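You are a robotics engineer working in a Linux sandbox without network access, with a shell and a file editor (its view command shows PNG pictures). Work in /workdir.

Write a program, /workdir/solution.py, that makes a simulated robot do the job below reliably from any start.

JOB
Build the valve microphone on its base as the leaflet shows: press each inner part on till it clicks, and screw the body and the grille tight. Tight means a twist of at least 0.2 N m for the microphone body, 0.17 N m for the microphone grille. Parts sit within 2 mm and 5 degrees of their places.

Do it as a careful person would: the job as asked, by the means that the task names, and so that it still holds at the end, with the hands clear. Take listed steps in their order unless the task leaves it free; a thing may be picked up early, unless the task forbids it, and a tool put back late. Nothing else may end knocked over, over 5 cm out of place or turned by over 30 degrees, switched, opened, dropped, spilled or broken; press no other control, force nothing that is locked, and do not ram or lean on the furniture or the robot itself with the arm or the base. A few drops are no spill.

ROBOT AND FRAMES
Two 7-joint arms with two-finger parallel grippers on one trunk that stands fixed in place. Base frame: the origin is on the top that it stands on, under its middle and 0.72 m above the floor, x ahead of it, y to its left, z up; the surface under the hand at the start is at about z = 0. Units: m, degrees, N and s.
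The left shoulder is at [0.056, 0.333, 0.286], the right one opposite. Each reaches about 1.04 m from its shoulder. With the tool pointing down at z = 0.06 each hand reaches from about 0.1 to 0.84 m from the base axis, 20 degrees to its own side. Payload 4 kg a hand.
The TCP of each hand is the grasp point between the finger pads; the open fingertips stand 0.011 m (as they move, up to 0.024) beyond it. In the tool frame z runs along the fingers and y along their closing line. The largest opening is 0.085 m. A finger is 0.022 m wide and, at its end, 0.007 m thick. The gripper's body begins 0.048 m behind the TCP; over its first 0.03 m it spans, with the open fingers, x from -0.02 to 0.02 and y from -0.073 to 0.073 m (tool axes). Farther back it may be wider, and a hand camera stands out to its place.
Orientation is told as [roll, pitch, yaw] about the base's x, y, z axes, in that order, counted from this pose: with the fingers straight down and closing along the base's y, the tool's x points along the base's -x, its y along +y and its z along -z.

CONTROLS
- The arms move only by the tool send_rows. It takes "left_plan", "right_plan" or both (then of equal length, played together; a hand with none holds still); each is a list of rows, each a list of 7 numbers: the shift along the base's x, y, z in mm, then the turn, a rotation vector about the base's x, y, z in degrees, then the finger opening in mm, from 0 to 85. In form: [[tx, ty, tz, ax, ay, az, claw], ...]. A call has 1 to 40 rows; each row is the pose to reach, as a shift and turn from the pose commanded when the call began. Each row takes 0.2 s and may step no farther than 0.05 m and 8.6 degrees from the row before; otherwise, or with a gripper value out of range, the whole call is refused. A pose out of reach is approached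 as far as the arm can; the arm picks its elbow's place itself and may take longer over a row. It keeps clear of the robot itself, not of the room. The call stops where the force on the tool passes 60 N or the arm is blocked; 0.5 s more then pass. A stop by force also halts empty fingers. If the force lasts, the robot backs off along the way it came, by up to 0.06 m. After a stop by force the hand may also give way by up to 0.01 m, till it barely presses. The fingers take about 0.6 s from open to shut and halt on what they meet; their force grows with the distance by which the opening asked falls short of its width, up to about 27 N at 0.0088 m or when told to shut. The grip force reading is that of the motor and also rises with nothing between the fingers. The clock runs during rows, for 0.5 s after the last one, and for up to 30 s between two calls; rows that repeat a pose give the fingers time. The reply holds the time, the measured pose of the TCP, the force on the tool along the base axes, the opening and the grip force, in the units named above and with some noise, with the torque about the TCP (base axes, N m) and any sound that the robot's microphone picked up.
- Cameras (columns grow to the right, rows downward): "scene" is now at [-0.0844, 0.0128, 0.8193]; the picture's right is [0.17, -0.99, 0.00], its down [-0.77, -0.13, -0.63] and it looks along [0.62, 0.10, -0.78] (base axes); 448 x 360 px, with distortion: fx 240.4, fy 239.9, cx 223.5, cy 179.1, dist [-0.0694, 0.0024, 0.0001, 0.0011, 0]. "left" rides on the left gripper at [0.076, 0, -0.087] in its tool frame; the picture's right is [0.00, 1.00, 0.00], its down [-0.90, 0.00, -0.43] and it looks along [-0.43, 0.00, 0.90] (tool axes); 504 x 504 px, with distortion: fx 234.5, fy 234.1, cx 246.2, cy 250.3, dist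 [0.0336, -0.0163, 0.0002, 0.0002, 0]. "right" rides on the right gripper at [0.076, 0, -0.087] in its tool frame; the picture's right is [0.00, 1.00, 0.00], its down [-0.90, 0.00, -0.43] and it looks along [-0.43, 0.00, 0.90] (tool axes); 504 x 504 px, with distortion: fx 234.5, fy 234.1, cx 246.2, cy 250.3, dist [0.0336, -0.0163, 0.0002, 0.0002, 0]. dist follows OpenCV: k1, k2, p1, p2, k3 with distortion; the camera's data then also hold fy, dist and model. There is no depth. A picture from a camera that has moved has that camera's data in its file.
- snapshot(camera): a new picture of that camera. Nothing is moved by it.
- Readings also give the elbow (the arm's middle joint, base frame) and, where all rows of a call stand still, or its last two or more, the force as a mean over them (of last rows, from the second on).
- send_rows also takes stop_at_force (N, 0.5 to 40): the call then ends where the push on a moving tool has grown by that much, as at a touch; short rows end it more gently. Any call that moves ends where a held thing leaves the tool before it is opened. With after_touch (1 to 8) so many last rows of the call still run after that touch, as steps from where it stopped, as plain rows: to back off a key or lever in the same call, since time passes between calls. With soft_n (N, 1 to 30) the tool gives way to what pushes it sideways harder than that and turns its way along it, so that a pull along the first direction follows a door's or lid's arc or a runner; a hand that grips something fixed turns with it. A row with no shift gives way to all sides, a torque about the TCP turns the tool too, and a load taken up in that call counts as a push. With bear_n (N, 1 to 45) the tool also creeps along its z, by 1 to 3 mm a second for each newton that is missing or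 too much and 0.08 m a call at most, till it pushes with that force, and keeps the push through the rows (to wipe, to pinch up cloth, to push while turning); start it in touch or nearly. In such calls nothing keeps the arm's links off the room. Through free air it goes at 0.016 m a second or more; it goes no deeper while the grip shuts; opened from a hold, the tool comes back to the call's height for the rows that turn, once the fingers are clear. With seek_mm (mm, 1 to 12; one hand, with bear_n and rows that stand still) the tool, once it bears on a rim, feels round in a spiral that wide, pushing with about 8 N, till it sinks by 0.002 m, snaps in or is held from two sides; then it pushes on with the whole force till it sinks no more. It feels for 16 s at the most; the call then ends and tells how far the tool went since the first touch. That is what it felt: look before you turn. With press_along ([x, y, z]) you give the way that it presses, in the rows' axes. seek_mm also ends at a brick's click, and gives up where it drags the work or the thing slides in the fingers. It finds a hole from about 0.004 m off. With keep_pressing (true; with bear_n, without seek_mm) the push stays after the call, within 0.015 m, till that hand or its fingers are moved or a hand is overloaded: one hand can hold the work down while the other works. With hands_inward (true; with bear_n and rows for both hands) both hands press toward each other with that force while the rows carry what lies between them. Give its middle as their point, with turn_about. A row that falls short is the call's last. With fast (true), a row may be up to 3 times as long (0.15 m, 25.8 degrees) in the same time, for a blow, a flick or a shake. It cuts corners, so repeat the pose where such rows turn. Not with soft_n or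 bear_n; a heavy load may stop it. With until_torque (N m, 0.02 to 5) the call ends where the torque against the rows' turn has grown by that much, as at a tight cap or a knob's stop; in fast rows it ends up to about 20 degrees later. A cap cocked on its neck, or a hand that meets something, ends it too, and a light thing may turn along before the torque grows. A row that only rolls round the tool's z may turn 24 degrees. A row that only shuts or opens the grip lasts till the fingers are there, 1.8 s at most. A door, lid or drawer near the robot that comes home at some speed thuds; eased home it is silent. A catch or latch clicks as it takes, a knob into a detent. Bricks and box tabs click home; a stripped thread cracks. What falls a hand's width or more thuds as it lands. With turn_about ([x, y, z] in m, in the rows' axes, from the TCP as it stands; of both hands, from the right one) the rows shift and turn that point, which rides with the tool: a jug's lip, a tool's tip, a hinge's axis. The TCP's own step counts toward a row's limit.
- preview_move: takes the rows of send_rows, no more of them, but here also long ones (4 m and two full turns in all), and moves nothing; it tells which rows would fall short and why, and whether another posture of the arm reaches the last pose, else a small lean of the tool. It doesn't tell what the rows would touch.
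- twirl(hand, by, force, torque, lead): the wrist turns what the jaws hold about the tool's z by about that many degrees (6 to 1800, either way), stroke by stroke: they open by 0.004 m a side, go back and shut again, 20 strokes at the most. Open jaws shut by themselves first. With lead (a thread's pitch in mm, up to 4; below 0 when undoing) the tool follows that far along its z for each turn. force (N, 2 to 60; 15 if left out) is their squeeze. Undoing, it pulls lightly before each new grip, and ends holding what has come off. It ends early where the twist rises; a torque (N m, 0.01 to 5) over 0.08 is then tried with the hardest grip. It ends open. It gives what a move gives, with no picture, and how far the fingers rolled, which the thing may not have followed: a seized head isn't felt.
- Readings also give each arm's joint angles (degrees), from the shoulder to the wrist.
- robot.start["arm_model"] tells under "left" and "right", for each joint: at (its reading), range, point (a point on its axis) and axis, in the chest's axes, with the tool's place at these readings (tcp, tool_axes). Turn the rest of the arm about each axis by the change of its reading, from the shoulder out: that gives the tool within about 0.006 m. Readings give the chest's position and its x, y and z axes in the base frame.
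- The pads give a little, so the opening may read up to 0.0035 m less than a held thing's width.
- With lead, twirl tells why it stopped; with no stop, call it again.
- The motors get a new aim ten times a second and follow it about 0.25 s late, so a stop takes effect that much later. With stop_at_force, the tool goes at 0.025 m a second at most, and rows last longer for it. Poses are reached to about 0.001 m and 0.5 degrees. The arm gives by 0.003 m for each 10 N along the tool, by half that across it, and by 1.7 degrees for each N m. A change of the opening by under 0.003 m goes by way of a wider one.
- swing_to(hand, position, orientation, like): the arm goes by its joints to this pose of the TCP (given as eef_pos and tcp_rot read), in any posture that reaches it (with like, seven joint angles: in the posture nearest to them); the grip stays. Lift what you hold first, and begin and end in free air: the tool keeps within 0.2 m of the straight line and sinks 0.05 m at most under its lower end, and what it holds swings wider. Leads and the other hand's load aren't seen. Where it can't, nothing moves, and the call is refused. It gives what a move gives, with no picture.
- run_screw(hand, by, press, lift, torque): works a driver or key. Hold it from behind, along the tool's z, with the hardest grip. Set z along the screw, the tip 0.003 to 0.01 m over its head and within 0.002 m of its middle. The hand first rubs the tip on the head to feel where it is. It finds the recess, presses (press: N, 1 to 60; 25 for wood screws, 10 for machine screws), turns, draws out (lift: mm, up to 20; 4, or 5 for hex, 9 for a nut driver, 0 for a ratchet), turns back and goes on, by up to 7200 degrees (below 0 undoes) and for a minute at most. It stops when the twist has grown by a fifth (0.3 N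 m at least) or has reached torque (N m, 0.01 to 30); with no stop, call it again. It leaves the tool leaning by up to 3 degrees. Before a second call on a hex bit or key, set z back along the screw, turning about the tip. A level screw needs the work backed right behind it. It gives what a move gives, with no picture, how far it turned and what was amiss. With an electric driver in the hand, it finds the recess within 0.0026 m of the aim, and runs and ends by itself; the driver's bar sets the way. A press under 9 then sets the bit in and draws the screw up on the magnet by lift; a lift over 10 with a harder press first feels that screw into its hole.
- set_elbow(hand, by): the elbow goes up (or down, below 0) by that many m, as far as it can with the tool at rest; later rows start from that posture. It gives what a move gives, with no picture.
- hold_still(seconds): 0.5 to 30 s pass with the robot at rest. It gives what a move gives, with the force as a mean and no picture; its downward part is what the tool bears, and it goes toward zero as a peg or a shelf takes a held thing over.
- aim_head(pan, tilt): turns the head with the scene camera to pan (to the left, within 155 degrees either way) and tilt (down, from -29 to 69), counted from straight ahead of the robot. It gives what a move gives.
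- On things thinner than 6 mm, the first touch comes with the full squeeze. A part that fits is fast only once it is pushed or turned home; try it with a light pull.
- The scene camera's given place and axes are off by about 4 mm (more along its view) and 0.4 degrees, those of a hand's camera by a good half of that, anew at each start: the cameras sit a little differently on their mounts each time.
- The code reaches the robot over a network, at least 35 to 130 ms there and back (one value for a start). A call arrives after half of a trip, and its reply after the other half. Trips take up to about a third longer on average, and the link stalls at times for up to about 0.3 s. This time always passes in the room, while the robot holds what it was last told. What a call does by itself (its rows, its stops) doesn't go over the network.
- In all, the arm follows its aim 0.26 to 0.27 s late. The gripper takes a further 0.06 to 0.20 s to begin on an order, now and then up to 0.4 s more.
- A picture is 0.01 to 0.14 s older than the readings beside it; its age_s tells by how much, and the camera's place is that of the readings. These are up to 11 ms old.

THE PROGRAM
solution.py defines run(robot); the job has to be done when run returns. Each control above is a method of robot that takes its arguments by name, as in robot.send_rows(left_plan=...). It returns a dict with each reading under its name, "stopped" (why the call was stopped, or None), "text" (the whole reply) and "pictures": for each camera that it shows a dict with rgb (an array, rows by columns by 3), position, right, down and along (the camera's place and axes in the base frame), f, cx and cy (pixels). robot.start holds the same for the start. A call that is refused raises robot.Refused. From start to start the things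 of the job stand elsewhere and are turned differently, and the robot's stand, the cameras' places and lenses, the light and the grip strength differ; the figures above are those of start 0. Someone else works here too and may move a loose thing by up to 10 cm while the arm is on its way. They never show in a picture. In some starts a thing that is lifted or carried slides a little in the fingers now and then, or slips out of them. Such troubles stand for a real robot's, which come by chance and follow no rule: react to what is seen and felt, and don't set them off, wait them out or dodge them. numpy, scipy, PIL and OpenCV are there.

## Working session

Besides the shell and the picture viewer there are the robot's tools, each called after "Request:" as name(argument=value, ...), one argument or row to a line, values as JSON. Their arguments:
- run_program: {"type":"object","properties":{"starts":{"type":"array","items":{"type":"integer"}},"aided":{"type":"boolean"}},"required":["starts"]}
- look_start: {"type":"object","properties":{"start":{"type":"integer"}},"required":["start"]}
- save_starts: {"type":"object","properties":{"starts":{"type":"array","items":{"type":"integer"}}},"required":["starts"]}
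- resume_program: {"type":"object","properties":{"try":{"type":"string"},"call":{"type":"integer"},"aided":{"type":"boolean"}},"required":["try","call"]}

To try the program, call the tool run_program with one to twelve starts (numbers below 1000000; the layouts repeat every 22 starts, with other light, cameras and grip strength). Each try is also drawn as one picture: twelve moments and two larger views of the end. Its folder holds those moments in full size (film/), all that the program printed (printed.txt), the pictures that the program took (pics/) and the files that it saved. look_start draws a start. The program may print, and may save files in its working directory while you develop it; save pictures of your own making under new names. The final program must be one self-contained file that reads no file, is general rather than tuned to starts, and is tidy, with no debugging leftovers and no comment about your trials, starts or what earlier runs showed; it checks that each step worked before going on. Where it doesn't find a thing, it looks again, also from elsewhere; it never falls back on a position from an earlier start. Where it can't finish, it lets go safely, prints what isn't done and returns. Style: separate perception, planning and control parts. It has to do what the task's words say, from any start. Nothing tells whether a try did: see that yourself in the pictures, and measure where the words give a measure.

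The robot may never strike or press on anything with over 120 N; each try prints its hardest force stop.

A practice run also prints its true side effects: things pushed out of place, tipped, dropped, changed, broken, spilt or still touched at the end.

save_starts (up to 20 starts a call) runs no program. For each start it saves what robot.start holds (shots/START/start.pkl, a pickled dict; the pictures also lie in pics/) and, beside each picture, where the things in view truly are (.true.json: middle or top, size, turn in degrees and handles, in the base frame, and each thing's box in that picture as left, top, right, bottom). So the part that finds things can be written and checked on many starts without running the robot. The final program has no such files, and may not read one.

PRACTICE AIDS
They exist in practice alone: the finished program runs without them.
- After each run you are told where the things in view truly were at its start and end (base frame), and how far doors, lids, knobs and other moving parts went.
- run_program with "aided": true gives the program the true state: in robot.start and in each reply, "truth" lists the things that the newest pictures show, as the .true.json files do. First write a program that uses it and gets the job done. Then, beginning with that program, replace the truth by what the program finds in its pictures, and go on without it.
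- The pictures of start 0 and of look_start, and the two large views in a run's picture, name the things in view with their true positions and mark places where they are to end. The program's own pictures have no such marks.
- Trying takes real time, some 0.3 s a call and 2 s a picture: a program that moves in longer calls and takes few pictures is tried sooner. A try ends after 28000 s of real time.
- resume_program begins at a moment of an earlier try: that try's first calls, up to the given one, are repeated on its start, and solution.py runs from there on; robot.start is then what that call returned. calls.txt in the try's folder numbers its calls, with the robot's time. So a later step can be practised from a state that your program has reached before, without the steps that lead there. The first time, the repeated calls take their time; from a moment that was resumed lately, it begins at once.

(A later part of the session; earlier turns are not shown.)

```bash
cd /workdir && cat src/24_sight.py src/40_control.py
```

```text
# =====================================================================================
# Perception: keeping track of things
# =====================================================================================

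GONE, LIKELY, FOUND, SURE = 0.27, 0.52, 0.62, 0.85      # match scores
SEARCH_RANGE = 0.58         # farther than this, the small parts may be overlooked


@dataclass(eq=False)
class Hint:
    """A place where one view seems to show a missing part."""
    match: Match
    view: View


def rod_solids(rods):
    return [(np.linspace(start, end, 6)[:, None] + 1.1 * radius * unit(CUBE)).reshape(-1, 3)
            for start, end, radius in rods]


class Sight:
    """Keeps the world up to date from the pictures that it is given."""

    def __init__(self, world):
        self.world = world
        self.mounts = {side: standing(np.zeros(3)) for side in SIDES}
        self.mat_colours = {camera: [] for camera in (*SIDES, "scene")}
        self.recent = deque(maxlen=8)       # the latest views from the hands
        self.hints, self.refuted = [], []
        self.doubtful = {}                  # the parts that were found with a poor match -> that match
        self.last_seen = None               # where the part that was lost last had been
        self.cells = self.unsearched = None

    # ---- pictures

    @staticmethod
    def _axes(picture):
        return np.stack([unit(picture[name]) for name in ("right", "down", "along")], axis=1)

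    def head_view(self, picture):
        pose = Pose(np.array(picture["position"], float), self._axes(picture))
        return View(picture, "scene", pose, rod_solids(robot_rods(SIDES)), self.mat_colours["scene"])

    def hand_view(self, picture, side, tcp, opening):
        axes = self._axes(picture)
        tool = Pose(tcp, axes @ CAMERA_AXES.T)
        pose = Pose(tcp + tool.R @ CAMERA_AT, axes) @ self.mounts[side]
        covers = [tool.to_world(solid) for solid in gripper_solids(opening)]
        self.recent.append(View(picture, side, pose, covers, self.mat_colours[side]))
        return self.recent[-1]

    # ---- the room and the cameras

    def read_room(self, views):
        """Finds the table, the leaflet and the base in views from the head; True if all are there."""
        table = find_table(views)
        if table is None:
            return False
        leaflet, share = match_leaflet(views, table)
        if share < 0.8:
            return False
        self.world.table, self.world.leaflet = table, leaflet
        self.cells = table_points(table) + 0.02 * UP
        self.search_anew()
        return any(self.find_base(view) for view in views[::-1])

    def find_base(self, view):
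        match = match_base(view, self.world.table, self.world.leaflet)
        if match is not None:
            self.world.places[BASE] = match.pose
        return match is not None

    def calibrate(self, views, places):
        """Learns how a hand's camera sits from its views of the base; False if they do not agree."""
        correction, base, misfit = fit_mount(views, [base_from_size(*pair) for pair in zip(views, places)])
        if misfit > 0.001:
            return False
        side = views[0].side
        self.mounts[side] = self.mounts[side] @ correction
        self.world.places[BASE] = standing(base)
        for view in self.recent:
            if view.side == side:
                view.camera.pose = view.camera.pose @ correction
        return True

    def _near_base(self, point, margin=0.0):
        return length((point - self.world.places[BASE].p)[:2]) < BASE.radius + margin

    def best_match(self, part, middle, views, reach, good_enough=np.inf):
        """The best match near a point: an upright one, unless the part clearly leans or lies."""
        floors = (BASE_PLATE, 0.0) if self._near_base(middle) else (0.0, BOARD_TOP)
        upright = match_upright(part, middle, views, reach, floors)
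        if upright.score >= good_enough:
            return upright
        turned = match_any_way(part, middle, views, reach, floors)
        return turned if turned.pose.tilt > 5 and turned.score > upright.score else upright

    # ---- parts whose place is known

    def lose(self, part, place):
        """Gives up a part's pose: it has to be searched for again, beginning at this place."""
        self.world.places.pop(part, None)
        if part is BASE:
            self.world.front = None
        if part in self.doubtful:
            self.refuted.append(self.doubtful.pop(part))
        self.last_seen = place
        self.unsearched[:] = True

    def shows(self, view, part, pose):
        """Whether nothing keeps a view from showing a part in this pose."""
        middle, eye = part.middle(pose), view.camera.pose.p
        others = Obstacles(self.world, view.side, without=(part, *self.doubtful))
        return (length(eye - middle) < SEARCH_RANGE and view.at(view.open, part.hull(pose)).mean() > 0.9
                and others.in_sight(eye, middle, 0.5 * part.radius))

    def _gone(self, view):
        """The loose parts near a view that it does not show in their places."""
        return [part for part, pose in self.world.places.items()
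                if part is not BASE and length(view.sight(pose.p)) < 0.42 and self.shows(view, part, pose)
                and refine(part, pose, [view], 0.003, rounds=4).scores[0] < GONE]

    def check(self, view):
        """Whether a view shows all the loose parts near it in their places. Others are searched for."""
        if self._gone(view):
            self.search(view)
            return False
        return True

    def locate(self, part, views):
        """Finds out exactly how a part stands, leans or lies; False if it is not there."""
        match = self.best_match(part, part.middle(self.world.places[part]), views, 0.005)
        return self._settle(part, match, views[-1], match.score > FOUND and match.scores.min() > 0.4)

    def follow(self, part, view):
        """Shifts a part's place to where one view shows it; False if it is not there."""
        known = self.world.places[part]
        near, far = (refine(part, pose, [view], 0.0008, spin=2)
                     for pose in (known, refine(part, known, [view], 0.003, spin=4).pose))
        match = far if far.score > near.score + 0.1 else near
        return self._settle(part, match, view, match.scores[0] > (0.55 if part is BASE else 0.38))

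    def _settle(self, part, match, view, good):
        if good:
            self.world.places[part] = match.pose
            self.doubtful.pop(part, None)
        else:
            self.lose(part, match.pose.p)
            self.search(view)
        return good

    # ---- missing parts

    def search_anew(self):
        self.unsearched, self.refuted = np.ones(len(self.cells), bool), []

    def search(self, view, aimed_at=None):
        """Looks for the missing parts in a view, which may be aimed at a hint.

        A part is found once two views agree on it.
        """
        for part in self._gone(view):
            self.lose(part, self.world.places[part].p)
        if BASE in self.world.missing and not self.find_base(view):
            return
        for hint in sorted(self.hints, key=lambda hint: -hint.match.score):
            match = hint.match
            fresh = angle_between(view.sight(match.middle), hint.view.sight(match.middle)) > 25
            if hint in self.hints and (hint is aimed_at or fresh and self.shows(view, match.part, match.pose)):
                self._try_hint(hint, view)
        hidden = view.camera.silhouette(self._known_solids(view.side))
        for part in TELLTALES:
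            if part in self.world.missing:
                self._gather_hints(part, view, hidden)
        self.unsearched &= ~(view.at(view.open & ~hidden, self.cells) & (length(view.sight(self.cells)) < SEARCH_RANGE))

    def refute(self, hint):
        if hint in self.hints:
            self.hints.remove(hint)
            self.refuted.append(hint.match)

    def _known_solids(self, side):
        world = self.world
        parts = [part.hull(pose) for part, pose in world.places.items() if part not in (BASE, *self.doubtful)]
        stack = Part("stack", 0.03, world.stack_top).hull(world.places[BASE])
        card = [(solid[:, None] + 0.015 * CUBE).reshape(-1, 3) for solid in leaflet_solids(world.leaflet)]
        return parts + [stack] + card + rod_solids(robot_rods([OTHER[side]]))

    def _gather_hints(self, part, view, hidden):
        sure = [hint.match for hint in self.hints if hint.match.score > SURE]
        if any(match.part is part for match in sure):
            return
        tried = [match.middle for match in [hint.match for hint in self.hints] + self.refuted if match.part is part]
        hidden = hidden | view.camera.silhouette([match.part.hull(match.pose) for match in sure])
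        for place in likely_places(part, view, self.world.table, hidden)[:4]:
            if length(view.sight(place)) > SEARCH_RANGE + 0.1:
                continue
            new = all(length((place - middle)[:2]) > 0.02 for middle in tried)
            match = self.best_match(part, place, [view], 0.006 + part.height / 10, good_enough=0.75 if new else -np.inf)
            apart = match.stands_free(view) or self._near_base(match.middle, part.radius)
            if match.score > SURE or new and apart and match.score > LIKELY:
                self.hints.append(Hint(match, view))
            if match.score > SURE:
                return

    def _try_hint(self, hint, view):
        part = hint.match.part
        match = self.best_match(part, hint.match.middle, [view, hint.view], 0.006, good_enough=SURE)
        rivals = [other for other in self.doubtful.values() if other.overlaps(match)]
        room = Obstacles(self.world, view.side, without=(BASE, *self.doubtful)).distance(match.middle)
        if match.score < max([FOUND] + [r.score for r in rivals]) or match.scores.min() < 0.48 or room < 0.003:
            return self.refute(hint)
        for rival in rivals:
            self.lose(rival.part, None)
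        self.world.places[part] = match.pose
        if match.score < SURE:
            self.doubtful[part] = match
        self.hints = [other for other in self.hints if other.match.part is not part
                      and not (other.match.overlaps(match) and other.match.score < match.score)]

    def find_in_seat(self, part, view):
        """Whether a view shows a part that has fallen into its seat on the stack."""
        poses = [standing(self.world.places[BASE].p + z * UP) for z in np.linspace(part.seat, part.entry, 5)]
        match = max((refine(part, pose, [view], 0.0008) for pose in poses), key=lambda match: match.scores[0])
        if match.scores[0] > LIKELY:
            self.world.places[part] = match.pose
        return part in self.world.places

    def least_searched(self):
        """The point on the table at which a look is most likely to turn up a missing part; None if none is."""
        cells = self.cells[self.unsearched]
        cells = cells[Obstacles(self.world, SIDES[0]).distance(cells) > 0.005]
        if not len(cells):
            return None
        centre, spread = (self.world.places[BASE].p, 0.3) if self.last_seen is None else (self.last_seen, 0.08)
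        nearness = np.exp(-(length(cells[:, None] - cells) / 0.15) ** 2)
        best = cells[np.argmax(nearness @ np.exp(-length(cells - centre) / spread))]
        self.unsearched &= length(self.cells - best) > 0.06
        return best

    # ---- free room

    def seen_free(self, points):
        """Whether a recent view has shown the mat, a board or the base's plate right through these points."""
        flat = points.reshape(-1, 3)
        free = np.zeros(len(flat), bool)
        for view in self.recent:
            labels = view.at(view.labels, flat)
            for material, height in (("mat", -1.0), ("wood", BOARD_TOP), ("slate", BASE_PLATE)):
                free |= (labels == MATERIALS.index(material)) & (flat[:, 2] > height)
        return (free & (depth_within(self.world.table, flat) > 0)).reshape(points.shape[:-1])


# =====================================================================================
# Control: the arms
# =====================================================================================

ROW_SHIFT, ROW_TURN = 0.04, 7.0     # the longest row in free air
SQUEEZE = 0.010                     # the opening asked falls short of a part's width by this


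class Mishap(Exception):
    """A step did not go as planned. It may be tried again."""


class Refused(Mishap):
    """The robot has refused a call."""


class NoWay(Mishap):
    """An arm can't get to where it was to go."""


class Dropped(Mishap):
    """A part has left the fingers."""

    def __init__(self, part, place):
        super().__init__(f"the {part.name} slipped out of the fingers")
        self.part, self.place = part, place


class Hopeless(Exception):
    """The job can't be finished."""


class Rig:
    """The robot, its latest readings and all that it has heard."""

    def __init__(self, robot):
        self.robot, self.readings, self.sounds = robot, robot.start, []

    def call(self, control, **arguments):
        try:
            reply = getattr(self.robot, control)(**arguments)
        except self.robot.Refused as refusal:
            raise Refused(f"{control} was refused: {refusal}") from None
        self.readings = reply
        self.sounds += [line for line in reply["text"].splitlines() if line.startswith("heard")]
        return reply

    def picture(self, camera):
        return self.robot.snapshot(camera=camera)["pictures"][camera]

    def heard(self, sound, since):
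        return any(sound in line for line in self.sounds[since:])


def straight(start, goal, step=ROW_SHIFT):
    """Poses, one a row, along the straight line from start to goal."""
    spin = rotation_vector(goal.R @ start.R.T)
    count = int(max(length(goal.p - start.p) / step, length(spin) / ROW_TURN)) + 1
    share = np.linspace(0.0, 1.0, count + 1)[1:, None]
    return Pose(start.p + share * (goal.p - start.p),
                Rotation.from_rotvec(share * spin, degrees=True).as_matrix() @ start.R)


def swings(side, start, end):
    """Postures that cut the way from one posture to another into stretches without a wide bow or a dip."""
    points = forward(side, np.linspace(start, end, 9))[2].p
    bow = length(points - np.linspace(points[0], points[-1], 9)).max()
    if bow < 0.14 and points[:, 2].min() > points[[0, -1], 2].min() - 0.03:
        return [end]
    return swings(side, start, (start + end) / 2) + swings(side, (start + end) / 2, end)


class Arm:
    def __init__(self, rig, side):
        self.rig, self.side = rig, side
        self.claw = WIDE_OPEN       # the opening asked
        self.part = None            # what it holds, and how
        self.grasp = None

    def reading(self, name):
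        return np.array(self.rig.readings[f"{self.side}_{name}"], float)

    @property
    def pose(self):
        turned = Rotation.from_euler("xyz", self.reading("tcp_rot"), degrees=True).as_matrix()
        return Pose(self.reading("eef_pos"), turned @ TOOL_DOWN)

    @property
    def opening(self):
        return float(self.reading("opening"))

    @property
    def posture(self):
        return inverse(self.side, self.pose)[0]

    @property
    def load_pose(self):
        return self.pose @ self.grasp.hold.inverse()

    def balls(self):
        hand = hand_balls(max(self.opening, self.claw))
        return hand if self.part is None else np.concatenate([hand, load_balls(self.part, self.grasp.hold)])

    # ---- moves

    def command(self, control, **arguments):
        """Calls one of the robot's controls; tells why it stopped, if it did."""
        stopped = self.rig.call(control, **arguments)["stopped"]
        if self.part is not None and self.opening < self.grasp.width - 0.006:
            part = self.part
            self.release(self.grasp.opening)
            raise Dropped(part, self.pose.p * [1.0, 1.0, 0.0])
        return stopped

    def send(self, rows, **options):
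        """Plays rows of shift (m) and turn."""
        plan = [[*map(float, row[:3] * 1000), *map(float, row[3:]), float(self.claw * 1000)] for row in rows]
        return self.command("send_rows", **{f"{self.side}_plan": plan}, **options)

    def stay(self, rows, **options):
        return self.send(np.zeros((rows, 6)), **options)

    def follow(self, poses, rest=1, **options):
        """Goes through the poses in as few calls as can be; tells why it stopped, if it did."""
        first = 0
        while first < len(poses.p):
            here, ahead = self.pose, poses[first:first + 40 - rest]
            rows = np.c_[ahead.p - here.p, rotation_vector(ahead.R @ here.R.T)]
            rows = rows[:np.argmax(np.r_[length(rows[:, 3:]), 180.0] > 150.0)]
            if not len(rows) or length(rows[0, :3]) > 0.049 or length(rows[0, 3:]) > 8.5:
                return "the hand fell short of its way"
            first += len(rows)
            stopped = self.send(np.concatenate([rows] + [rows[-1:]] * rest), **options)
            if stopped:
                return stopped
        return None

    def move_to(self, goal, step=ROW_SHIFT):
        self._require(self.follow(straight(self.pose, goal, step)))

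    def _require(self, stopped):
        if stopped:
            raise Mishap(f"the {self.side} arm was stopped: {stopped}")

    def steered(self, goal, point):
        """A pose that puts a point of the tool's frame where the goal does, sparing small turns.

        The joints' play makes a small turn cost more accuracy than it gains.
        """
        R = self.pose.R
        if length(rotation_vector(goal.R @ R.T)) > 0.9:
            return goal
        return Pose(goal.p + (goal.R - R) @ point, R)

    def feel_to(self, goal, step=0.002, force=3.0, point=np.zeros(3)):
        """Goes to a pose slowly; True if it touched something. A touch counts when it repeats."""
        since = len(self.rig.sounds)
        for attempt in range(5):
            before = self.pose
            if not self.follow(straight(before, self.steered(goal, point), step), stop_at_force=force):
                return False
            progress = (self.pose.p - before.p) @ unit(goal.p - before.p)
            if self.rig.sounds[since:] or attempt and progress < 0.0007:
                break
            step = min(step, 0.002)
        return True

    def travel(self, path):
        """Follows a path of postures: by the joints, which keeps the elbow up, or else by rows."""
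        for start, end in zip(path, path[1:]):
            for posture in swings(self.side, start, end):
                if not self.swing(posture):
                    rows = np.linspace(self.posture, posture, 2 + int(np.abs(posture - self.posture).sum() / 2.5))
                    self._require(self.follow(forward(self.side, rows[1:])[2]))
        if self.part is None and abs(self.opening - self.claw) > 0.004:
            self.stay(3)

    def swing(self, posture):
        """Goes to a posture by the joints; False if the robot refuses to."""
        tool = forward(self.side, posture)[2]
        orientation = roll_pitch_yaw(tool.R @ TOOL_DOWN)
        try:
            self._require(self.command("swing_to", hand=self.side, position=tool.p.tolist(),
                                       orientation=orientation.tolist(), like=posture.tolist()))
        except Refused:
            return False
        return True

    # ---- the fingers

    def set_opening(self, width):
        self.claw = float(np.clip(width, 0.0, WIDE_OPEN))
        self.stay(3)

    def grip(self, part, grasp):
        """Shuts the fingers; True if something as wide as the part is between them."""
        self.set_opening(grasp.width - SQUEEZE)
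        if -0.004 < self.opening - grasp.width < 0.003:
            self.part, self.grasp = part, grasp
        return self.part is not None

    def release(self, width):
        self.part = None
        self.set_opening(width)
```

```bash
cd /workdir && cat src/35_plan.py
```

```text
# =====================================================================================
# Planning: paths, views and grasps
# =====================================================================================

JOINT_EFFORT = np.array([0.30, 0.28, 0.0, 0.20, 0.14, 0.16, 0.14]) / 5      # seconds a degree
TRAVEL_MARGIN = 0.025
APPROACH = 0.08         # the straight last stretch to a grasp
LIFT = 0.03             # the straight first stretch with a load, and the last one before setting it down
HOVER = 0.024           # a held part's height over the stack while the hand looks at the base


def effort(q0, q1):
    return length((q1 - q0) * JOINT_EFFORT)


def comfortable(side, tool):
    """Joint angles for tool pose(s), and whether they keep well away from the joints' limits."""
    q, ok = inverse(side, tool)
    return q, ok & (np.abs(q[..., 4]) < 80) & (np.abs(q[..., 6]) < 140) & (q[..., 3] > 14)


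def cheapest_chain(nodes, way_is_free):
    """A chain of postures from nodes[0] to nodes[1], by A* that checks a way only when it needs it."""
    to_goal, parents = effort(nodes, nodes[1]), {}
    queue, checks = [(0.0, 0.0, 0, 0)], 0
    while queue and checks < 2500:
        _, cost, node, parent = heapq.heappop(queue)
        if node in parents:
            continue
        checks += 1
        if node and not way_is_free(nodes[parent], nodes[node]):
            continue
        parents[node] = parent
        if node == 1:
            chain = [1]
            while chain[-1]:
                chain.append(parents[chain[-1]])
            return list(nodes[chain[::-1]])
        for i, total in enumerate(cost + 0.4 + effort(nodes[node], nodes)):
            if i not in parents:
                heapq.heappush(queue, (total + 1.5 * to_goal[i], total, i, node))
    return None


def top_hold(part):
    """The tool's pose in the frame of a part that it holds from above."""
    return Pose((part.grip_tip + finger_reach(part.grip_width)) * UP, TOOL_DOWN)


def laid_down(part, holds, tilt):
    """The part touching the table under its middle, tilted the way that makes the tool that holds it steeper."""
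    R = turn(np.cross(holds.axis, -UP), tilt)
    bottom = -R[..., 2] * part.height / 2
    return Pose(bottom - lowest(part, Pose(bottom, R))[..., None] * UP, R)


@dataclass
class Grasp:
    side: str
    origin: Pose            # where the part is taken from
    hold: Pose              # the tool in the part's frame
    width: float
    opening: float
    cost: float
    tilt: float = 0.0       # the least tilt at which the part can be set down from this grasp
    spot: Pose = None       # where to set it down, if it can't be mounted from this grasp

    @property
    def slanted(self):
        return self.hold.tilt < 175

    def clearing(self, part):
        """How far the tool has to be drawn back for the fingertips to be past the part."""
        return min(finger_reach(self.width) - load_balls(part, self.hold)[:, 2].min() + 0.004, APPROACH)


class Planner:
    def __init__(self, world, postures, seen_free):
        """postures() gives both arms' joint angles; seen_free(points) where pictures showed room."""
        self.world, self.postures, self.seen_free = world, postures, seen_free

    def travel_height(self, held=None):
        """The height above which nothing loose can be in the way, wherever it stands."""
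        heights = [0.05] + [part.height for part in self.world.loose if part is not held]
        if held is not None or BASE in self.world.missing:
            heights.append(self.world.stack_top - 0.01)
        return max(heights) + 0.022

    def start_cost(self, side, q):
        """The effort to bring an arm to postures q, with that of parking the other one."""
        now = self.postures()
        return effort(now[side], q) + effort(now[OTHER[side]], PARK)

    # ---- paths

    def path(self, side, start, goal, balls, held=None):
        """Postures from start to goal with free, straight ways between them; None if there are none."""
        obstacles = Obstacles(self.world, side, without=(held,))
        ends = np.array([start, goal])
        end_tools = forward(side, ends)[2]
        end_gaps, end_lows = obstacles.clearance(side, ends, balls)
        height = self.travel_height(held)

        def free(q, margin):
            gap, low = obstacles.clearance(side, q, balls)
            away = forward(side, q)[2].p[:, None] - end_tools.p
            need_gap = np.min(end_gaps - 0.004 + 0.2 * length(away), axis=1)
            need_low = np.min(end_lows - 0.004 + 0.7 * length(away[..., :2]), axis=1)
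            return (gap >= np.minimum(need_gap, margin)) & (low >= np.minimum(need_low, height))

        def way_is_free(a, b, margin):
            return free(np.linspace(a, b, 6 + int(effort(a, b) * 12)), margin).all()

        if way_is_free(start, goal, TRAVEL_MARGIN):
            return [start, goal]
        vias = self._vias(side, ends, end_tools)
        for margin, direction in itertools.product((TRAVEL_MARGIN, TRAVEL_MARGIN / 2), (1, -1)):
            nodes = np.concatenate([ends[::direction], vias[free(vias, margin)]])
            chain = cheapest_chain(nodes, lambda a, b: way_is_free(a, b, margin))
            if chain is not None:
                return chain[::direction]
        return None

    @staticmethod
    def _vias(side, ends, end_tools):
        """Postures to pass through: all over the table, and over, behind and around both ends."""
        azimuth, radius, z = grid(range(-120, 121, 15), (0.3, 0.44, 0.58, 0.72), (0.2, 0.29, 0.38, 0.46))
        points = SHOULDER[side] * [1, 1, 0] + radius[:, None] * heading(azimuth) + z[:, None] * UP
        spread, ok = inverse(side, leaning_tool(side, points, np.interp(radius, (0.5, 0.72), (0, 30))))
        spread[:, 6] = ends[:, 6].mean()
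        vias = [spread[ok]]
        up, back = grid((0.0, 0.04, 0.08, 0.14, 0.22), (0.0, 0.05, 0.12))
        scatter = np.random.default_rng(0).normal(0.0, [20, 8, 0, 8, 12, 20, 55], (70, 7))
        for tool in (end_tools[0], end_tools[1]):
            near = tool.p + up[:, None] * UP - back[:, None] * tool.axis
            q, ok = inverse(side, Pose(near, np.repeat(tool.R[None], len(near), axis=0)))
            vias.append(q[ok][1:])
            if ok.any():
                around = q[ok][np.arange(len(scatter)) % ok.sum()] + scatter
                vias.append(around[comfortable(side, forward(side, around)[2])[1]])
        return np.concatenate(vias)

    # ---- views

    def views(self, point, size, sides=SIDES, targets=(), seen_from=(), slant=42.0, distance=0.21,
              roll=None, outward=None):
        """(side, posture) from which a hand camera sees a ball of some size, the best ones first.

        The line of sight is to have this slant and length, to differ from the directions seen_from,
        and to meet nothing but the targets.
        The hand's roll and the camera's bearing from the point (outward) may be wished for, too.
        """
        leans, rolls, right, down, distances = grid(
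            (-25, 0, 20, 40, 60), (-130, -85, -40, 0, 40, 85, 130), (-0.55, 0.0, 0.55),
            (-0.55, -0.3, -0.1), (0.21, 0.25, 0.30, 0.38, 0.46))
        rays = unit(np.stack([right, down, np.ones_like(down)], axis=-1)) @ CAMERA_AXES.T
        in_frame = np.arctan(np.maximum(np.abs(right), np.abs(down))) + np.arcsin(size / distances) < 0.74
        choices = []
        for side in sides:
            R = leaning_tool(side, point, leans).R @ turn_z(rolls)
            sight = -(R @ rays[..., None])[..., 0]
            eye = point + distances[:, None] * sight
            q, ok = comfortable(side, Pose(eye - R @ CAMERA_AT, R))
            cost = (0.25 * self.start_cost(side, q) + 14 * np.abs(distances - distance) + np.abs(q[:, 4]) / 60
                    + 0.6 * np.hypot(right, down + 0.25) + np.abs(angle_between(sight, UP) - slant) / 12)
            if roll is not None:
                cost += np.abs(rolls - roll) / 12
            if outward is not None:
                cost += np.abs(wrap(bearing(sight) - outward)) / 15
            for direction in seen_from:
                cost += np.maximum(50 - angle_between(sight, direction), 0) / 6
            choices += [(cost[i], side, q[i], eye[i]) for i in np.flatnonzero(ok & in_frame)]
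        choices.sort(key=lambda choice: choice[0])
        everything = {side: Obstacles(self.world, side) for side in sides}
        others = {side: Obstacles(self.world, side, without=targets) for side in sides}
        balls = hand_balls(WIDE_OPEN)
        for width in (min(size, 0.03), 0.003):
            for _, side, q, eye in choices[:1200]:
                if others[side].in_sight(eye, point, width):
                    gap, low = everything[side].clearance(side, q[None], balls)
                    if gap[0] > 0.03 and low[0] > self.travel_height():
                        yield side, q

    # ---- grasps

    def seat(self, side, part, hold):
        """The part's pose on the base that suits this arm and hold best, and its cost; None if none does."""
        base = self.world.places[BASE].p
        obstacles = Obstacles(self.world, side, without=(BASE, part))
        balls = hand_balls(min(part.grip_width + 0.016, WIDE_OPEN))
        heights = np.linspace(part.seat, self.world.stack_top + HOVER + 0.02, 3)
        z, sweep = grid(heights, range(-60, 61, 20) if part.torque else 0)
        facing = not part.round and self.world.front is not None
        best, best_cost = None, np.inf
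        for step in range(0, 360, 15):
            yaw = float(self.world.front - 90 + step if facing else step)
            q, ok = inverse(side, Pose(base + z[:, None] * UP, turn_z(yaw + sweep)) @ hold)
            if ok.all() and q[:, 3].min() > 14 and np.abs(q[:, 4]).max() < 80:
                gap = obstacles.clearance(side, q, balls)[0].min()
                cost = (np.abs(q[:, 6]).max() / 90 + np.abs(q[:, 4]).max() / 55 + 100 * max(0.035 - gap, 0.0)
                        + 15 * (facing and step % 180 != 0))
                if gap > -0.004 and cost < best_cost:
                    best, best_cost = Pose(base + part.seat * UP, turn_z(yaw)), cost
        return best, best_cost

    def _builders(self, part):
        """The arms that can mount a part."""
        return [side for side in SIDES if self.seat(side, part, top_hold(part))[0] is not None]

    def grasp(self, part, avoid=()):
        """The best grasp of a loose part: one to mount it from, else one to move it."""
        pose, builders = self.world.places[part], self._builders(part)
        if not part.steady:
            grasp = self._grasp_to_mount(part, builders, self._holds_from_aside(part, pose, 0.0, part.seat), avoid)
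            if grasp is not None:
                return grasp
        elif pose.tilt < 4:
            grasp = next(self._grasps(part, builders, self._holds_from_above(part), avoid), None)
            if grasp is not None and grasp.cost < 12:
                return grasp
        return self.grasp_to_move(part, avoid)

    def grasp_to_move(self, part, avoid=()):
        """The best grasp from which a part can be stood up, or else tipped over, on a bare spot."""
        pose, spots = self.world.places[part], self.free_spots(part, self._builders(part))
        tipping = () if pose.tilt < 45 else (90.0,) if part.tall else (70.0, 90.0)
        for tilt in (0.0, *tipping):
            hopeless = set()
            for grasp in self._grasps(part, SIDES, self._holds_from_aside(part, pose, tilt), avoid):
                kind = (grasp.side, round(grasp.hold.p[2], 3), *np.round(grasp.hold.R[2], 2))
                if kind not in hopeless:
                    grasp.tilt = tilt
                    grasp.spot = next(self.standing_places(part, grasp, spots), None)
                    if grasp.spot is not None:
                        return grasp
                    hopeless.add(kind)
        return None

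    def grasp_in_seat(self, part):
        """The grasp of a round part that sits on the stack."""
        side, hold = self._builders(part)[0], top_hold(part)
        hold = Pose(np.zeros(3), self.seat(side, part, hold)[0].R) @ hold
        return Grasp(side, self.world.places[part], hold, part.grip_width, part.grip_width + 0.02, 0.0)

    def _grasp_to_mount(self, part, sides, choices, avoid):
        """The grasp that is best for both taking the part and bringing it onto the base."""
        best, best_cost, seat_costs = None, np.inf, {}
        for grasp in self._grasps(part, sides, choices, avoid):
            if grasp.cost >= best_cost:
                break
            kind = (grasp.side, *np.round(grasp.hold.R.ravel(), 2))
            if kind not in seat_costs:
                seat_costs[kind] = self.seat(grasp.side, part, grasp.hold)[1] + 4 * grasp.slanted
            if grasp.cost + seat_costs[kind] < best_cost:
                best, best_cost = grasp, grasp.cost + seat_costs[kind]
        return best

    @staticmethod
    def _holds_from_above(part):
        """Holds along the part's axis, their widths and their costs."""
        yaws = np.array(part.sections[0].yaws, float)
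        holds = Pose(np.zeros(3), turn_z(yaws)) @ top_hold(part)
        return holds, np.full(len(yaws), part.grip_width), np.zeros(len(yaws))

    @classmethod
    def _holds_from_aside(cls, part, pose, tilt, support=0.0):
        """Holds from which the part can be set on a support at this tilt, their widths and their costs.

        Each one puts a point of the pads (across, depth) on the part's axis at some height.
        """
        up = pose.R[2]
        level = bearing(up) if part.round else 0.0
        holds, widths, costs = cls._holds_from_above(part)
        found = [(holds.p, holds.R, widths, costs)] if pose.tilt < 90 and not tilt else []
        for section in part.sections:
            span = section.high - section.low
            heights = section.low + span * np.array([0.15, 0.35, 0.5, 0.65, 0.85] if span > 0.005 else [0.5])
            sign, lean, height, across, depth = grid((1, -1), (0, 15, 30, 45, 60, 70, 90), heights,
                                                     (-0.006, 0.0, 0.006), (0.003, 0.0045, 0.008, 0.013, 0.02))
            R, reach = turn_y(sign * (lean + tilt)) @ TOOL_DOWN, finger_reach(section.width)
            holds = Pose(height[:, None] * UP - (reach - depth)[:, None] * R[..., 2] - across[:, None] * R[..., 0], R)
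            line = np.linspace(section.low, section.high, 40)
            x, _, z = np.moveaxis(holds.inverse().to_world(line[:, None] * UP), -1, 0)
            on_pad = (np.abs(x) < 0.0095) & (z < reach - 0.0015) & (z > reach - 0.035)
            contact = span * on_pad.mean(axis=1)
            middle = (on_pad @ line) / np.maximum(on_pad.sum(axis=1), 1)
            pad = np.stack(grid((-0.011, 0.011), 0.0, (reach, reach - 0.035)), axis=-1)
            clear = support + hand_height(laid_down(part, holds, tilt) @ holds, section.width)
            cost = (1.0 + (lean / 45) ** 2 + 2.5 * np.maximum(1 - contact / 0.018, 0) + 40 * np.abs(across)
                    + 30 * np.abs(middle - part.height / 2) + 300 * np.maximum(0.004 - clear, 0) + 3 * (depth < 0.004))
            good = ((contact >= min(0.004, 0.9 * span)) & (clear >= 0.002) & (lean + tilt < 165)
                    & (holds.to_world(pad)[..., 2].min(axis=1) >= section.floor))
            yaw, index = grid(level + np.array(section.yaws), np.flatnonzero(good))
            index = index.astype(int)
            holds = Pose(np.zeros(3), turn_z(yaw)) @ holds[index]
            clear = hand_height(pose @ holds, section.width)
            cost = cost[index] + 12 * np.abs(holds.R[..., 1] @ up) + 300 * np.maximum(0.004 - clear, 0)
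            keep = clear > 0.002
            found.append((holds.p[keep], holds.R[keep], np.full(keep.sum(), section.width), cost[keep]))
        p, R, widths, costs = (np.concatenate(column) for column in zip(*found))
        return Pose(p, R), widths, costs

    def _grasps(self, part, sides, choices, avoid):
        """Those of the choices (holds, widths, costs) that an arm can take, the best ones first."""
        holds, widths, costs = choices
        tools = self.world.places[part] @ holds
        queue, postures = [], {}
        for side in sides:
            stations = [tools, tools.backed(0.03), tools.backed(APPROACH), tools.shifted(LIFT * UP)]
            q, ok = zip(*(comfortable(side, station) for station in stations))
            postures[side] = np.stack(q, axis=1)
            cost = (costs + 0.15 * self.start_cost(side, q[2]) + (q[0][:, 6] / 110) ** 2
                    + (q[0][:, 4] / 55) ** 2 + (angle_between(tools.axis, -UP) / 45) ** 2
                    + np.maximum(35 - q[0][:, 3], 0) / 15)
            for old_side, old_R in avoid:
                if old_side == side:
                    cost += 4 * (length(rotation_vector(tools.R @ old_R.T)) < 25)
            queue += [(cost[i], False, side, i, 0.0) for i in np.flatnonzero(np.all(ok, axis=0))]
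        heapq.heapify(queue)
        while queue:
            cost, checked, side, i, opening = heapq.heappop(queue)
            if checked:
                yield Grasp(side, self.world.places[part], holds[i], widths[i], opening, cost)
                continue
            for room, extra in ((0.024, 0.0), (0.012, 1.0)):
                opening = min(widths[i] + room, WIDE_OPEN)
                penalty = self._tightness(part, side, postures[side][i], tools[i], opening, widths[i])
                if penalty is not None:
                    heapq.heappush(queue, (cost + extra + penalty, True, side, i, opening))

    def _tightness(self, part, side, postures, tool, opening, width):
        """A cost for how narrowly the hand fits into a grasp; None if it does not fit."""
        balls = hand_balls(opening, width)
        gap, low = Obstacles(self.world, side, without=(part,)).clearance(side, postures, balls)
        points = tool.to_world(balls[:, :3])
        pads = balls[:, 3] < 0.01
        palm = part.gap(self.world.places[part], points[~pads]) - balls[~pads, 3]
        if gap.min() < 0.002 or low.min() < 0.0015 or palm.min() < -0.002:
            return None
        tips = tool.to_world(np.concatenate([hand_balls(w, width)[pads, :3] for w in (opening, width + 0.008)]))
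        unseen = 1.0 - np.mean(self.seen_free(tips - 0.001 * UP))
        return 150 * max(0.02 - gap.min(), 0.0) + 8 * unseen

    def free_spots(self, part, builders):
        """Bare places on the table from which a part can be taken from above, the nearest first."""
        x, y = grid(np.arange(0.0, 0.8, 0.03), np.arange(-0.66, 0.67, 0.03))
        spots = np.stack([x, y, np.zeros_like(x)], axis=-1)
        reach = np.array([length((spots - SHOULDER[side])[:, :2]) for side in builders]).reshape(-1, len(x))
        spots = spots[np.any((reach > 0.33) & (reach < 0.66), axis=0)]
        obstacles = Obstacles(self.world, SIDES[0], without=(part,))
        gap = np.min([obstacles.distance(spots + z * UP) for z in (0.01, 0.1, 0.2)], axis=0)
        around = np.concatenate([r * heading(np.arange(0.0, 360.0, 30.0)) for r in (0.01, 0.03, 0.05)])
        bare = self.seen_free(spots[:, None] + around + 0.002 * UP).mean(axis=1)
        cost = (length(spots - self.world.places[part].p) + 0.5 * length(spots - self.world.places[BASE].p)
                + 5 * np.maximum(0.11 - gap, 0.0) + 3 * (1 - bare))
        good = (gap > 0.05) & (bare > 0.9)
        return spots[good][np.argsort(cost[good])]

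    def standing_places(self, part, grasp, spots):
        """Poses on the spots in which this grasp can set the part down."""
        obstacles = Obstacles(self.world, grasp.side, without=(part,))
        balls = hand_balls(grasp.opening, grasp.width)
        turned = Pose(np.zeros(3), turn_z(np.arange(0.0, 360.0, 15.0))) @ laid_down(part, grasp.hold, grasp.tilt)
        for spot in spots[:150:2]:
            stands = turned.shifted(spot)
            tools = stands @ grasp.hold
            stations = [tools, tools.backed(0.03), tools.backed(APPROACH), tools.shifted(LIFT * UP)]
            q, ok = (np.stack(a, axis=1) for a in zip(*(comfortable(grasp.side, s) for s in stations)))
            strain = (q[:, 0, 6] / 110) ** 2 + (q[:, 0, 4] / 40) ** 2
            for i in sorted(np.flatnonzero(ok.all(axis=1) & (strain < 1.8)), key=strain.__getitem__)[:5]:
                gap, low = obstacles.clearance(grasp.side, q[i], balls)
                if low.min() < 0.0015:
                    return
                if gap.min() > TRAVEL_MARGIN:
                    yield stands[i]
                    break
```

```bash
cd /workdir && cat src/50_job.py
```

```text
# =====================================================================================
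# Control: the job
# =====================================================================================

HEAD_POSES = ((0, 59), (30, 52), (-30, 52), (0, 40), (70, 62), (-70, 62))       # pan, tilt
ATTEMPTS = 6
SEARCH_VIEWS = 40


class Job:
    def __init__(self, robot):
        self.rig, self.world = Rig(robot), World()
        self.arms = {side: Arm(self.rig, side) for side in SIDES}
        self.sight = Sight(self.world)
        self.planner = Planner(self.world, lambda: {side: arm.posture for side, arm in self.arms.items()},
                               self.sight.seen_free)
        self.failed_grasps = []     # (side, the tool's axes) that did not work on the present part

    # ---- getting about

    def go(self, arm, posture):
        """Parks the other arm and brings this one to a posture."""
        other = self.arms[OTHER[arm.side]]
        if effort(other.posture, PARK) > 0.3:
            self.travel(other, PARK)
        self.travel(arm, posture)

    def travel(self, arm, posture):
        goal = forward(arm.side, posture)[2]
        for _ in range(3):
            path = self.planner.path(arm.side, arm.posture, posture, arm.balls(), arm.part)
            if path is None:
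                raise NoWay(f"the {arm.side} arm has no free way")
            arm.travel(path)
            if length(arm.pose.p - goal.p) < 0.008 and length(rotation_vector(arm.pose.R @ goal.R.T)) < 3:
                return
        raise NoWay(f"the {arm.side} arm falls short of its goal")

    def clear_view(self):
        """Lifts both hands above the leaflet's height and swings them out to the sides."""
        for arm in self.arms.values():
            arm.move_to(arm.pose.shifted(max(0.40 - arm.pose.p[2], 0.0) * UP))
        for arm in self.arms.values():
            halfway = np.r_[(arm.posture[0] + PARK[0]) / 2, PARK[1:]]
            if not (arm.swing(PARK) or arm.swing(halfway) and arm.swing(PARK)):
                raise NoWay(f"the {arm.side} arm can't swing aside")

    # ---- looking

    def view(self, arm):
        """A new view from a hand."""
        if arm.part is not None:
            self.world.places[arm.part] = arm.load_pose
        return self.sight.hand_view(self.rig.picture(arm.side), arm.side, arm.pose.p, arm.opening)

    def view_of(self, point, size, **wishes):
        """Takes a hand to where its camera sees a point; gives its view, or None if no hand gets there."""
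        for side, posture in itertools.islice(self.planner.views(point, size, **wishes), 0, 25, 6):
            arm = self.arms[side]
            if arm.part is None:
                arm.claw = WIDE_OPEN
            try:
                self.go(arm, posture)
            except NoWay:
                continue
            return self.view(arm)
        return None

    def view_of_base(self, size=BASE.size, distance=0.28, **wishes):
        return self.view_of(self.world.places[BASE].p + BASE_PLATE * UP, size, targets=(BASE,),
                            distance=distance, **wishes)

    def survey(self):
        """Finds the table, the leaflet and the base from the head, and calibrates the hands' cameras."""
        self.clear_view()
        views = []
        for pan, tilt in HEAD_POSES:
            self.rig.call("aim_head", pan=pan, tilt=tilt)
            views.append(self.sight.head_view(self.rig.picture("scene")))
            if self.sight.read_room(views):
                break
        else:
            raise Mishap("the table with the leaflet and the base is not to be seen")
        for side in sorted(SIDES, key=lambda side: -length(SHOULDER[side] - self.world.places[BASE].p)):
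            if not any(self.calibrate(side, slant) for slant in (18, 30, 8)):
                raise Mishap(f"the {side} camera could not be calibrated on the base")

    def calibrate(self, side, slant):
        views, places = [], []
        for roll in (-85, 0, 85):
            view = self.view_of_base(sides=(side,), slant=slant, roll=roll)
            if view is None or not self.sight.find_base(view):
                return False
            views.append(view)
            places.append(self.world.places[BASE])
        if not self.sight.calibrate(views, places):
            return False
        for view in views:
            self.sight.search(view)
        return True

    def find(self, wanted, slant=25):
        """Looks over the table till these parts are found; False if no place is left to look at."""
        for _ in range(SEARCH_VIEWS):
            if not any(part in self.world.missing for part in wanted):
                break
            hint = max(self.sight.hints, key=lambda hint: hint.match.score, default=None)
            if hint is not None:
                point = hint.match.middle
                view = self.view_of(point, hint.match.part.size, targets=tuple(self.sight.doubtful),
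                                    seen_from=[hint.view.sight(point)], slant=35, distance=0.28)
            else:
                point = self.sight.least_searched()
                if point is None:
                    break
                view = self.view_of(point, 0.03, slant=slant, distance=0.42)
            if view is not None:
                self.sight.search(view, hint)
            self.sight.refute(hint)
        return not any(part in self.world.missing for part in wanted)

    def insist_on(self, part):
        """Finds a part, going over the table a second time from other directions if need be."""
        if not self.find([part]):
            self.sight.search_anew()
            if not self.find([part], slant=50):
                raise Hopeless(f"the {part.name} is not to be found")

    def examine(self, part):
        """Looks at a part from two sides, or three if it leans; False if it is not where it was."""
        views = []
        for slant in (42, 42, 20):
            middle = part.middle(self.world.places[part])
            view = self.view_of(middle, part.size, targets=(part,), slant=slant,
                                seen_from=[view.sight(middle) for view in views])
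            if view is None:
                raise Mishap(f"no hand can look at the {part.name}")
            views.append(view)
            if not self.sight.check(view) or len(views) > 1 and not self.sight.locate(part, views):
                return False
            if len(views) > 1 and self.world.places[part].tilt < 4:
                break
        return True

    def measure(self, part, arm):
        """Brings a part's place up to date from where the hand is; False if anything has gone."""
        view = self.view(arm)
        return self.sight.check(view) and self.sight.follow(part, view)

    def measure_base(self, view):
        """Brings the base's place up to date; False if that took more than this view."""
        if view is not None and self.sight.follow(BASE, view):
            return True
        self.insist_on(BASE)
        return False

    def badge_seen_from(self, outward):
        view = self.view_of_base(0.035, 0.23, slant=60, outward=outward)
        return badge_bearing(view, self.world.places[BASE]) if self.measure_base(view) else None

    def find_front(self, part):
        """If the part has to face the base's front, looks round the base for its badge, and then straight at it."""
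        if part.round or self.world.front is not None:
            return
        for outward in (180, 270, 90, 0, 225, 135, 315, 45):
            rough = self.badge_seen_from(outward)
            if rough is not None:
                fine = self.badge_seen_from(rough)
                self.world.front = rough if fine is None else fine
                return

    # ---- taking and setting down

    def take(self, part, grasp):
        """Grips a part and lifts it. False if a last look shows it elsewhere than planned."""
        arm, planned = self.arms[grasp.side], grasp.origin
        arm.claw = grasp.opening
        self.go(arm, inverse(arm.side, (planned @ grasp.hold).backed(APPROACH))[0])
        if not self.measure(part, arm) or length(self.world.places[part].p - planned.p) > 0.004:
            return False
        pose = self.world.places[part]
        tool = pose @ grasp.hold
        clearing = grasp.clearing(part)
        arm.move_to(tool.backed(clearing + 0.008), 0.025)
        if not self.measure(part, arm) or length(self.world.places[part].p - pose.p) > 0.003:
            arm.move_to(tool.backed(APPROACH))
            return False
        for back in (clearing / 2, 0.0):
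            if arm.feel_to(tool.backed(back), 0.004):
                arm.move_to(tool.backed(APPROACH))
                raise Mishap(f"the fingers met something on their way to the {part.name}")
        if not arm.grip(part, grasp):
            arm.release(grasp.opening)
            arm.move_to(tool.backed(APPROACH))
            raise Mishap(f"the fingers did not close on the {part.name}")
        miss = arm.pose.to_local(tool.p) * [1.0, 0.0, 1.0]
        grasp.hold = grasp.hold.shifted(-grasp.hold.R @ miss)
        arm.move_to(arm.pose.shifted(LIFT * UP), 0.012)
        return True

    def set_down(self, arm, stand):
        """Sets the held part on the table and draws the hand back. If it is tilted, it may topple."""
        part, grasp = arm.part, arm.grasp
        tool = stand @ grasp.hold
        self.go(arm, inverse(arm.side, tool.shifted(LIFT * UP))[0])
        arm.move_to(tool.shifted(0.014 * UP))
        if not arm.feel_to(tool.shifted(-0.008 * UP), 0.0015, 2.0):
            arm.move_to(tool.shifted(LIFT * UP))
            raise Mishap(f"the {part.name} did not touch the table")
        arm.release(grasp.opening)
        self.world.places[part] = stand
        arm.move_to(arm.pose.backed(APPROACH), 0.02)
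        if stand.tilt > 4:
            self.sight.lose(part, stand.p)

    def make_room(self, part):
        """Moves the nearest of the loose parts that may keep the hands from this one."""
        places = self.world.places
        gaps = {other: other.gap(places[other], part.middle(places[part])) for other in self.world.loose
                if other in places and other is not part}
        neighbour = min(gaps, key=gaps.get, default=None)
        if neighbour is None or gaps[neighbour] > 0.08:
            raise Mishap(f"no hand can take the {part.name}")
        if self.examine(neighbour):
            grasp = self.planner.grasp_to_move(neighbour)
            if grasp is None:
                raise Mishap(f"no hand can take the {part.name} or move the {neighbour.name} away from it")
            if self.take(neighbour, grasp):
                self.set_down(self.arms[grasp.side], grasp.spot)

    def fetch(self, part):
        """Gives the arm that holds the part ready for mounting."""
        self.find_front(part)
        for _ in range(8):
            self.find(self.world.missing)
            self.insist_on(part)
            if not self.examine(part):
                continue
            grasp = self.planner.grasp(part, self.failed_grasps)
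            if grasp is None:
                self.make_room(part)
                continue
            self.failed_grasps.append((grasp.side, (grasp.origin @ grasp.hold).R))
            taken = self.take(part, grasp)
            self.failed_grasps.pop()
            if taken and grasp.spot is None:
                return self.arms[grasp.side]
            if taken:
                self.set_down(self.arms[grasp.side], grasp.spot)
        raise Mishap(f"the {part.name} could not be taken ready for mounting")

    def fetch_from_seat(self, part):
        """Gives the arm that has lifted a part out of its seat; None if it has not fallen in there."""
        middle = part.middle(standing(self.world.places[BASE].p + part.seat * UP))
        view = self.view_of(middle, part.size, targets=(BASE,))
        if view is None or not self.sight.find_in_seat(part, view):
            return None
        grasp = self.planner.grasp_in_seat(part)
        if not self.take(part, grasp):
            return None
        self.lift_off(self.arms[grasp.side])
        return self.arms[grasp.side]

    # ---- mounting

    def over_stack(self, arm, part, hold, height):
        """Brings a hold over the base, the part's bottom at this height; gives the tool's pose for height 0."""
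        seat, _ = self.planner.seat(arm.side, part, hold)
        if seat is None:
            raise Mishap(f"the {arm.side} hand can't reach the base")
        tool = Pose(self.world.places[BASE].p, seat.R) @ hold
        self.go(arm, inverse(arm.side, tool.shifted(height * UP))[0])
        return tool

    def hover(self, arm):
        """Holds the part over the stack; gives the tool's pose for the part's bottom at height 0."""
        for _ in range(4):
            self.find_front(arm.part)
            if arm.grasp.slanted:       # a slanted hand does not see the base from over the stack
                if not self.measure_base(self.view_of_base(sides=(arm.side,), slant=18)):
                    continue
                return self.over_stack(arm, arm.part, arm.grasp.hold, self.world.stack_top + HOVER)
            before = self.world.places[BASE].p
            tool = self.over_stack(arm, arm.part, arm.grasp.hold, self.world.stack_top + HOVER)
            if self.measure_base(self.view(arm)) and length(self.world.places[BASE].p - before) < 0.008:
                return tool.shifted(self.world.places[BASE].p - before)
        raise Mishap("the base is not where it was seen")

    def lower(self, arm, tool):
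        """Lowers the held part along the base's axis till it touches."""
        part = arm.part
        bottom = arm.grasp.hold.inverse().p
        start, near = self.world.stack_top + HOVER, part.entry + 0.011
        heights = np.linspace(start, near, 2 + int((start - near) / 0.035))[1:]
        for height in (*heights, part.entry + 0.007, part.entry + 0.003, part.seat - 0.006):
            step = 0.005 if height >= near else 0.002
            if arm.feel_to(tool.shifted(height * UP), step, point=bottom):
                return

    def lift_off(self, arm):
        """Lifts the held part straight up till it is over the stack."""
        arm.move_to(arm.pose.shifted(max(self.world.stack_top + HOVER - arm.load_pose.p[2], 0.0) * UP), 0.01)

    def press(self, arm, tool):
        """Presses the held part on; True once it has clicked."""
        since = len(self.rig.sounds)
        for spiral in (4, 7):
            self.lower(arm, tool)
            if not self.rig.heard("snap", since):
                arm.stay(6, bear_n=18, seek_mm=spiral, press_along=[0.0, 0.0, -1.0])
            if self.rig.heard("snap", since):
                return True
            self.lift_off(arm)
            tool = self.hover(arm)
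        return False

    def screw(self, arm, tool):
        """Screws the held part on; True once it has taken its twist."""
        part = arm.part
        self.lower(arm, tool)
        arm.stay(3, bear_n=6)
        arm.part = None
        del self.world.places[part]
        for by in (180, 720, 720, 720, 720):
            reply = self.rig.call("twirl", hand=arm.side, by=by, force=20, torque=part.torque,
                                  lead=THREAD_PITCH * 1000)
            arm.claw = arm.opening
            if "rose to the torque" in reply["text"]:
                return True
            base = self.world.places[BASE]
            match = refine(BASE, base, [self.view(arm)], 0.002)
            if match.score > 0.55:
                self.world.places[BASE] = base = match.pose
            centred = Pose(base.p + arm.pose.p[2] * UP, frame_along(-UP, arm.pose.R[:, 1]))
            if length(centred.p - arm.pose.p) > 0.0008:
                arm.move_to(arm.steered(centred, np.zeros(3)))
        return False

    def feel_top(self, arm, part):
        """The height of the stack's top, felt with the fingertips."""
        opening = 0.034 if part is BODY else 0.0
        over = Pose(self.world.places[BASE].p + (part.top + finger_reach(opening)) * UP,
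                    frame_along(-UP, arm.pose.R[:, 1]))
        arm.set_opening(opening)
        arm.move_to(over.shifted(0.015 * UP))
        arm.feel_to(over.shifted(-0.005 * UP))
        height = arm.pose.p[2] - finger_reach(opening)
        arm.move_to(over.shifted(0.03 * UP))
        return height

    def mount(self, arm):
        """Presses or screws the held part on, lets go and checks that it sits at its height."""
        part, tool = arm.part, self.hover(arm)
        done = self.screw(arm, tool) if part.torque else self.press(arm, tool)
        if not done and not part.torque:
            raise Mishap(f"the {part.name} did not click")
        arm.release(arm.grasp.width + 0.016)
        self.world.places.pop(part, None)
        self.world.mounted.append(part)
        arm.move_to(arm.pose.shifted((part.top + 0.045 - arm.pose.p[2]) * UP), 0.02)
        if arm.grasp.slanted:
            self.over_stack(arm, part, top_hold(part), part.top)
        excess = self.feel_top(arm, part) - part.top
        if not done or abs(excess) > 0.002:
            self.world.mounted.remove(part)
            raise Hopeless(f"the {part.name} is not home: its top is {excess * 1000:.1f} mm off")

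    def put_away(self, arm):
        """Sets the part that an arm holds on a bare spot of the table, or else back where it was."""
        spots = self.planner.free_spots(arm.part, (arm.side,))
        stands = itertools.islice(self.planner.standing_places(arm.part, arm.grasp, spots), 0, 12, 3)
        for stand in (*stands, arm.grasp.origin):
            try:
                return self.set_down(arm, stand)
            except NoWay:
                continue
        raise Hopeless(f"there is no place to set the {arm.part.name} down")

    def install(self, part):
        self.failed_grasps, slipped = [], False
        for _ in range(ATTEMPTS):
            try:
                for arm in self.arms.values():
                    if arm.part is not None:
                        self.put_away(arm)
                arm = self.fetch_from_seat(part) if slipped and part.round and part in self.world.missing else None
                return self.mount(arm or self.fetch(part))
            except Mishap as mishap:
                print(f"Trying again: {mishap}.")
                slipped = isinstance(mishap, Dropped)
                if slipped:
                    self.sight.lose(mishap.part, mishap.place)
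        raise Hopeless(f"the {part.name} could not be mounted")

    def finish(self):
        """Sets down whatever is still held and takes the hands away."""
        for arm in self.arms.values():
            try:
                if arm.part is not None:
                    self.put_away(arm)
                self.travel(arm, PARK)
            except (Mishap, Hopeless) as trouble:
                print(f"While clearing up: {trouble}.")


def run(robot):
    cv2.setNumThreads(1)
    job = Job(robot)
    try:
        job.survey()
        for part in job.world.loose:
            job.install(part)
    except (Mishap, Hopeless) as trouble:
        print(f"Giving up: {trouble}.")
    job.finish()
    left = ", ".join(part.name for part in job.world.loose)
    print(f"Not mounted: {left}." if left else "The microphone is built.")
```

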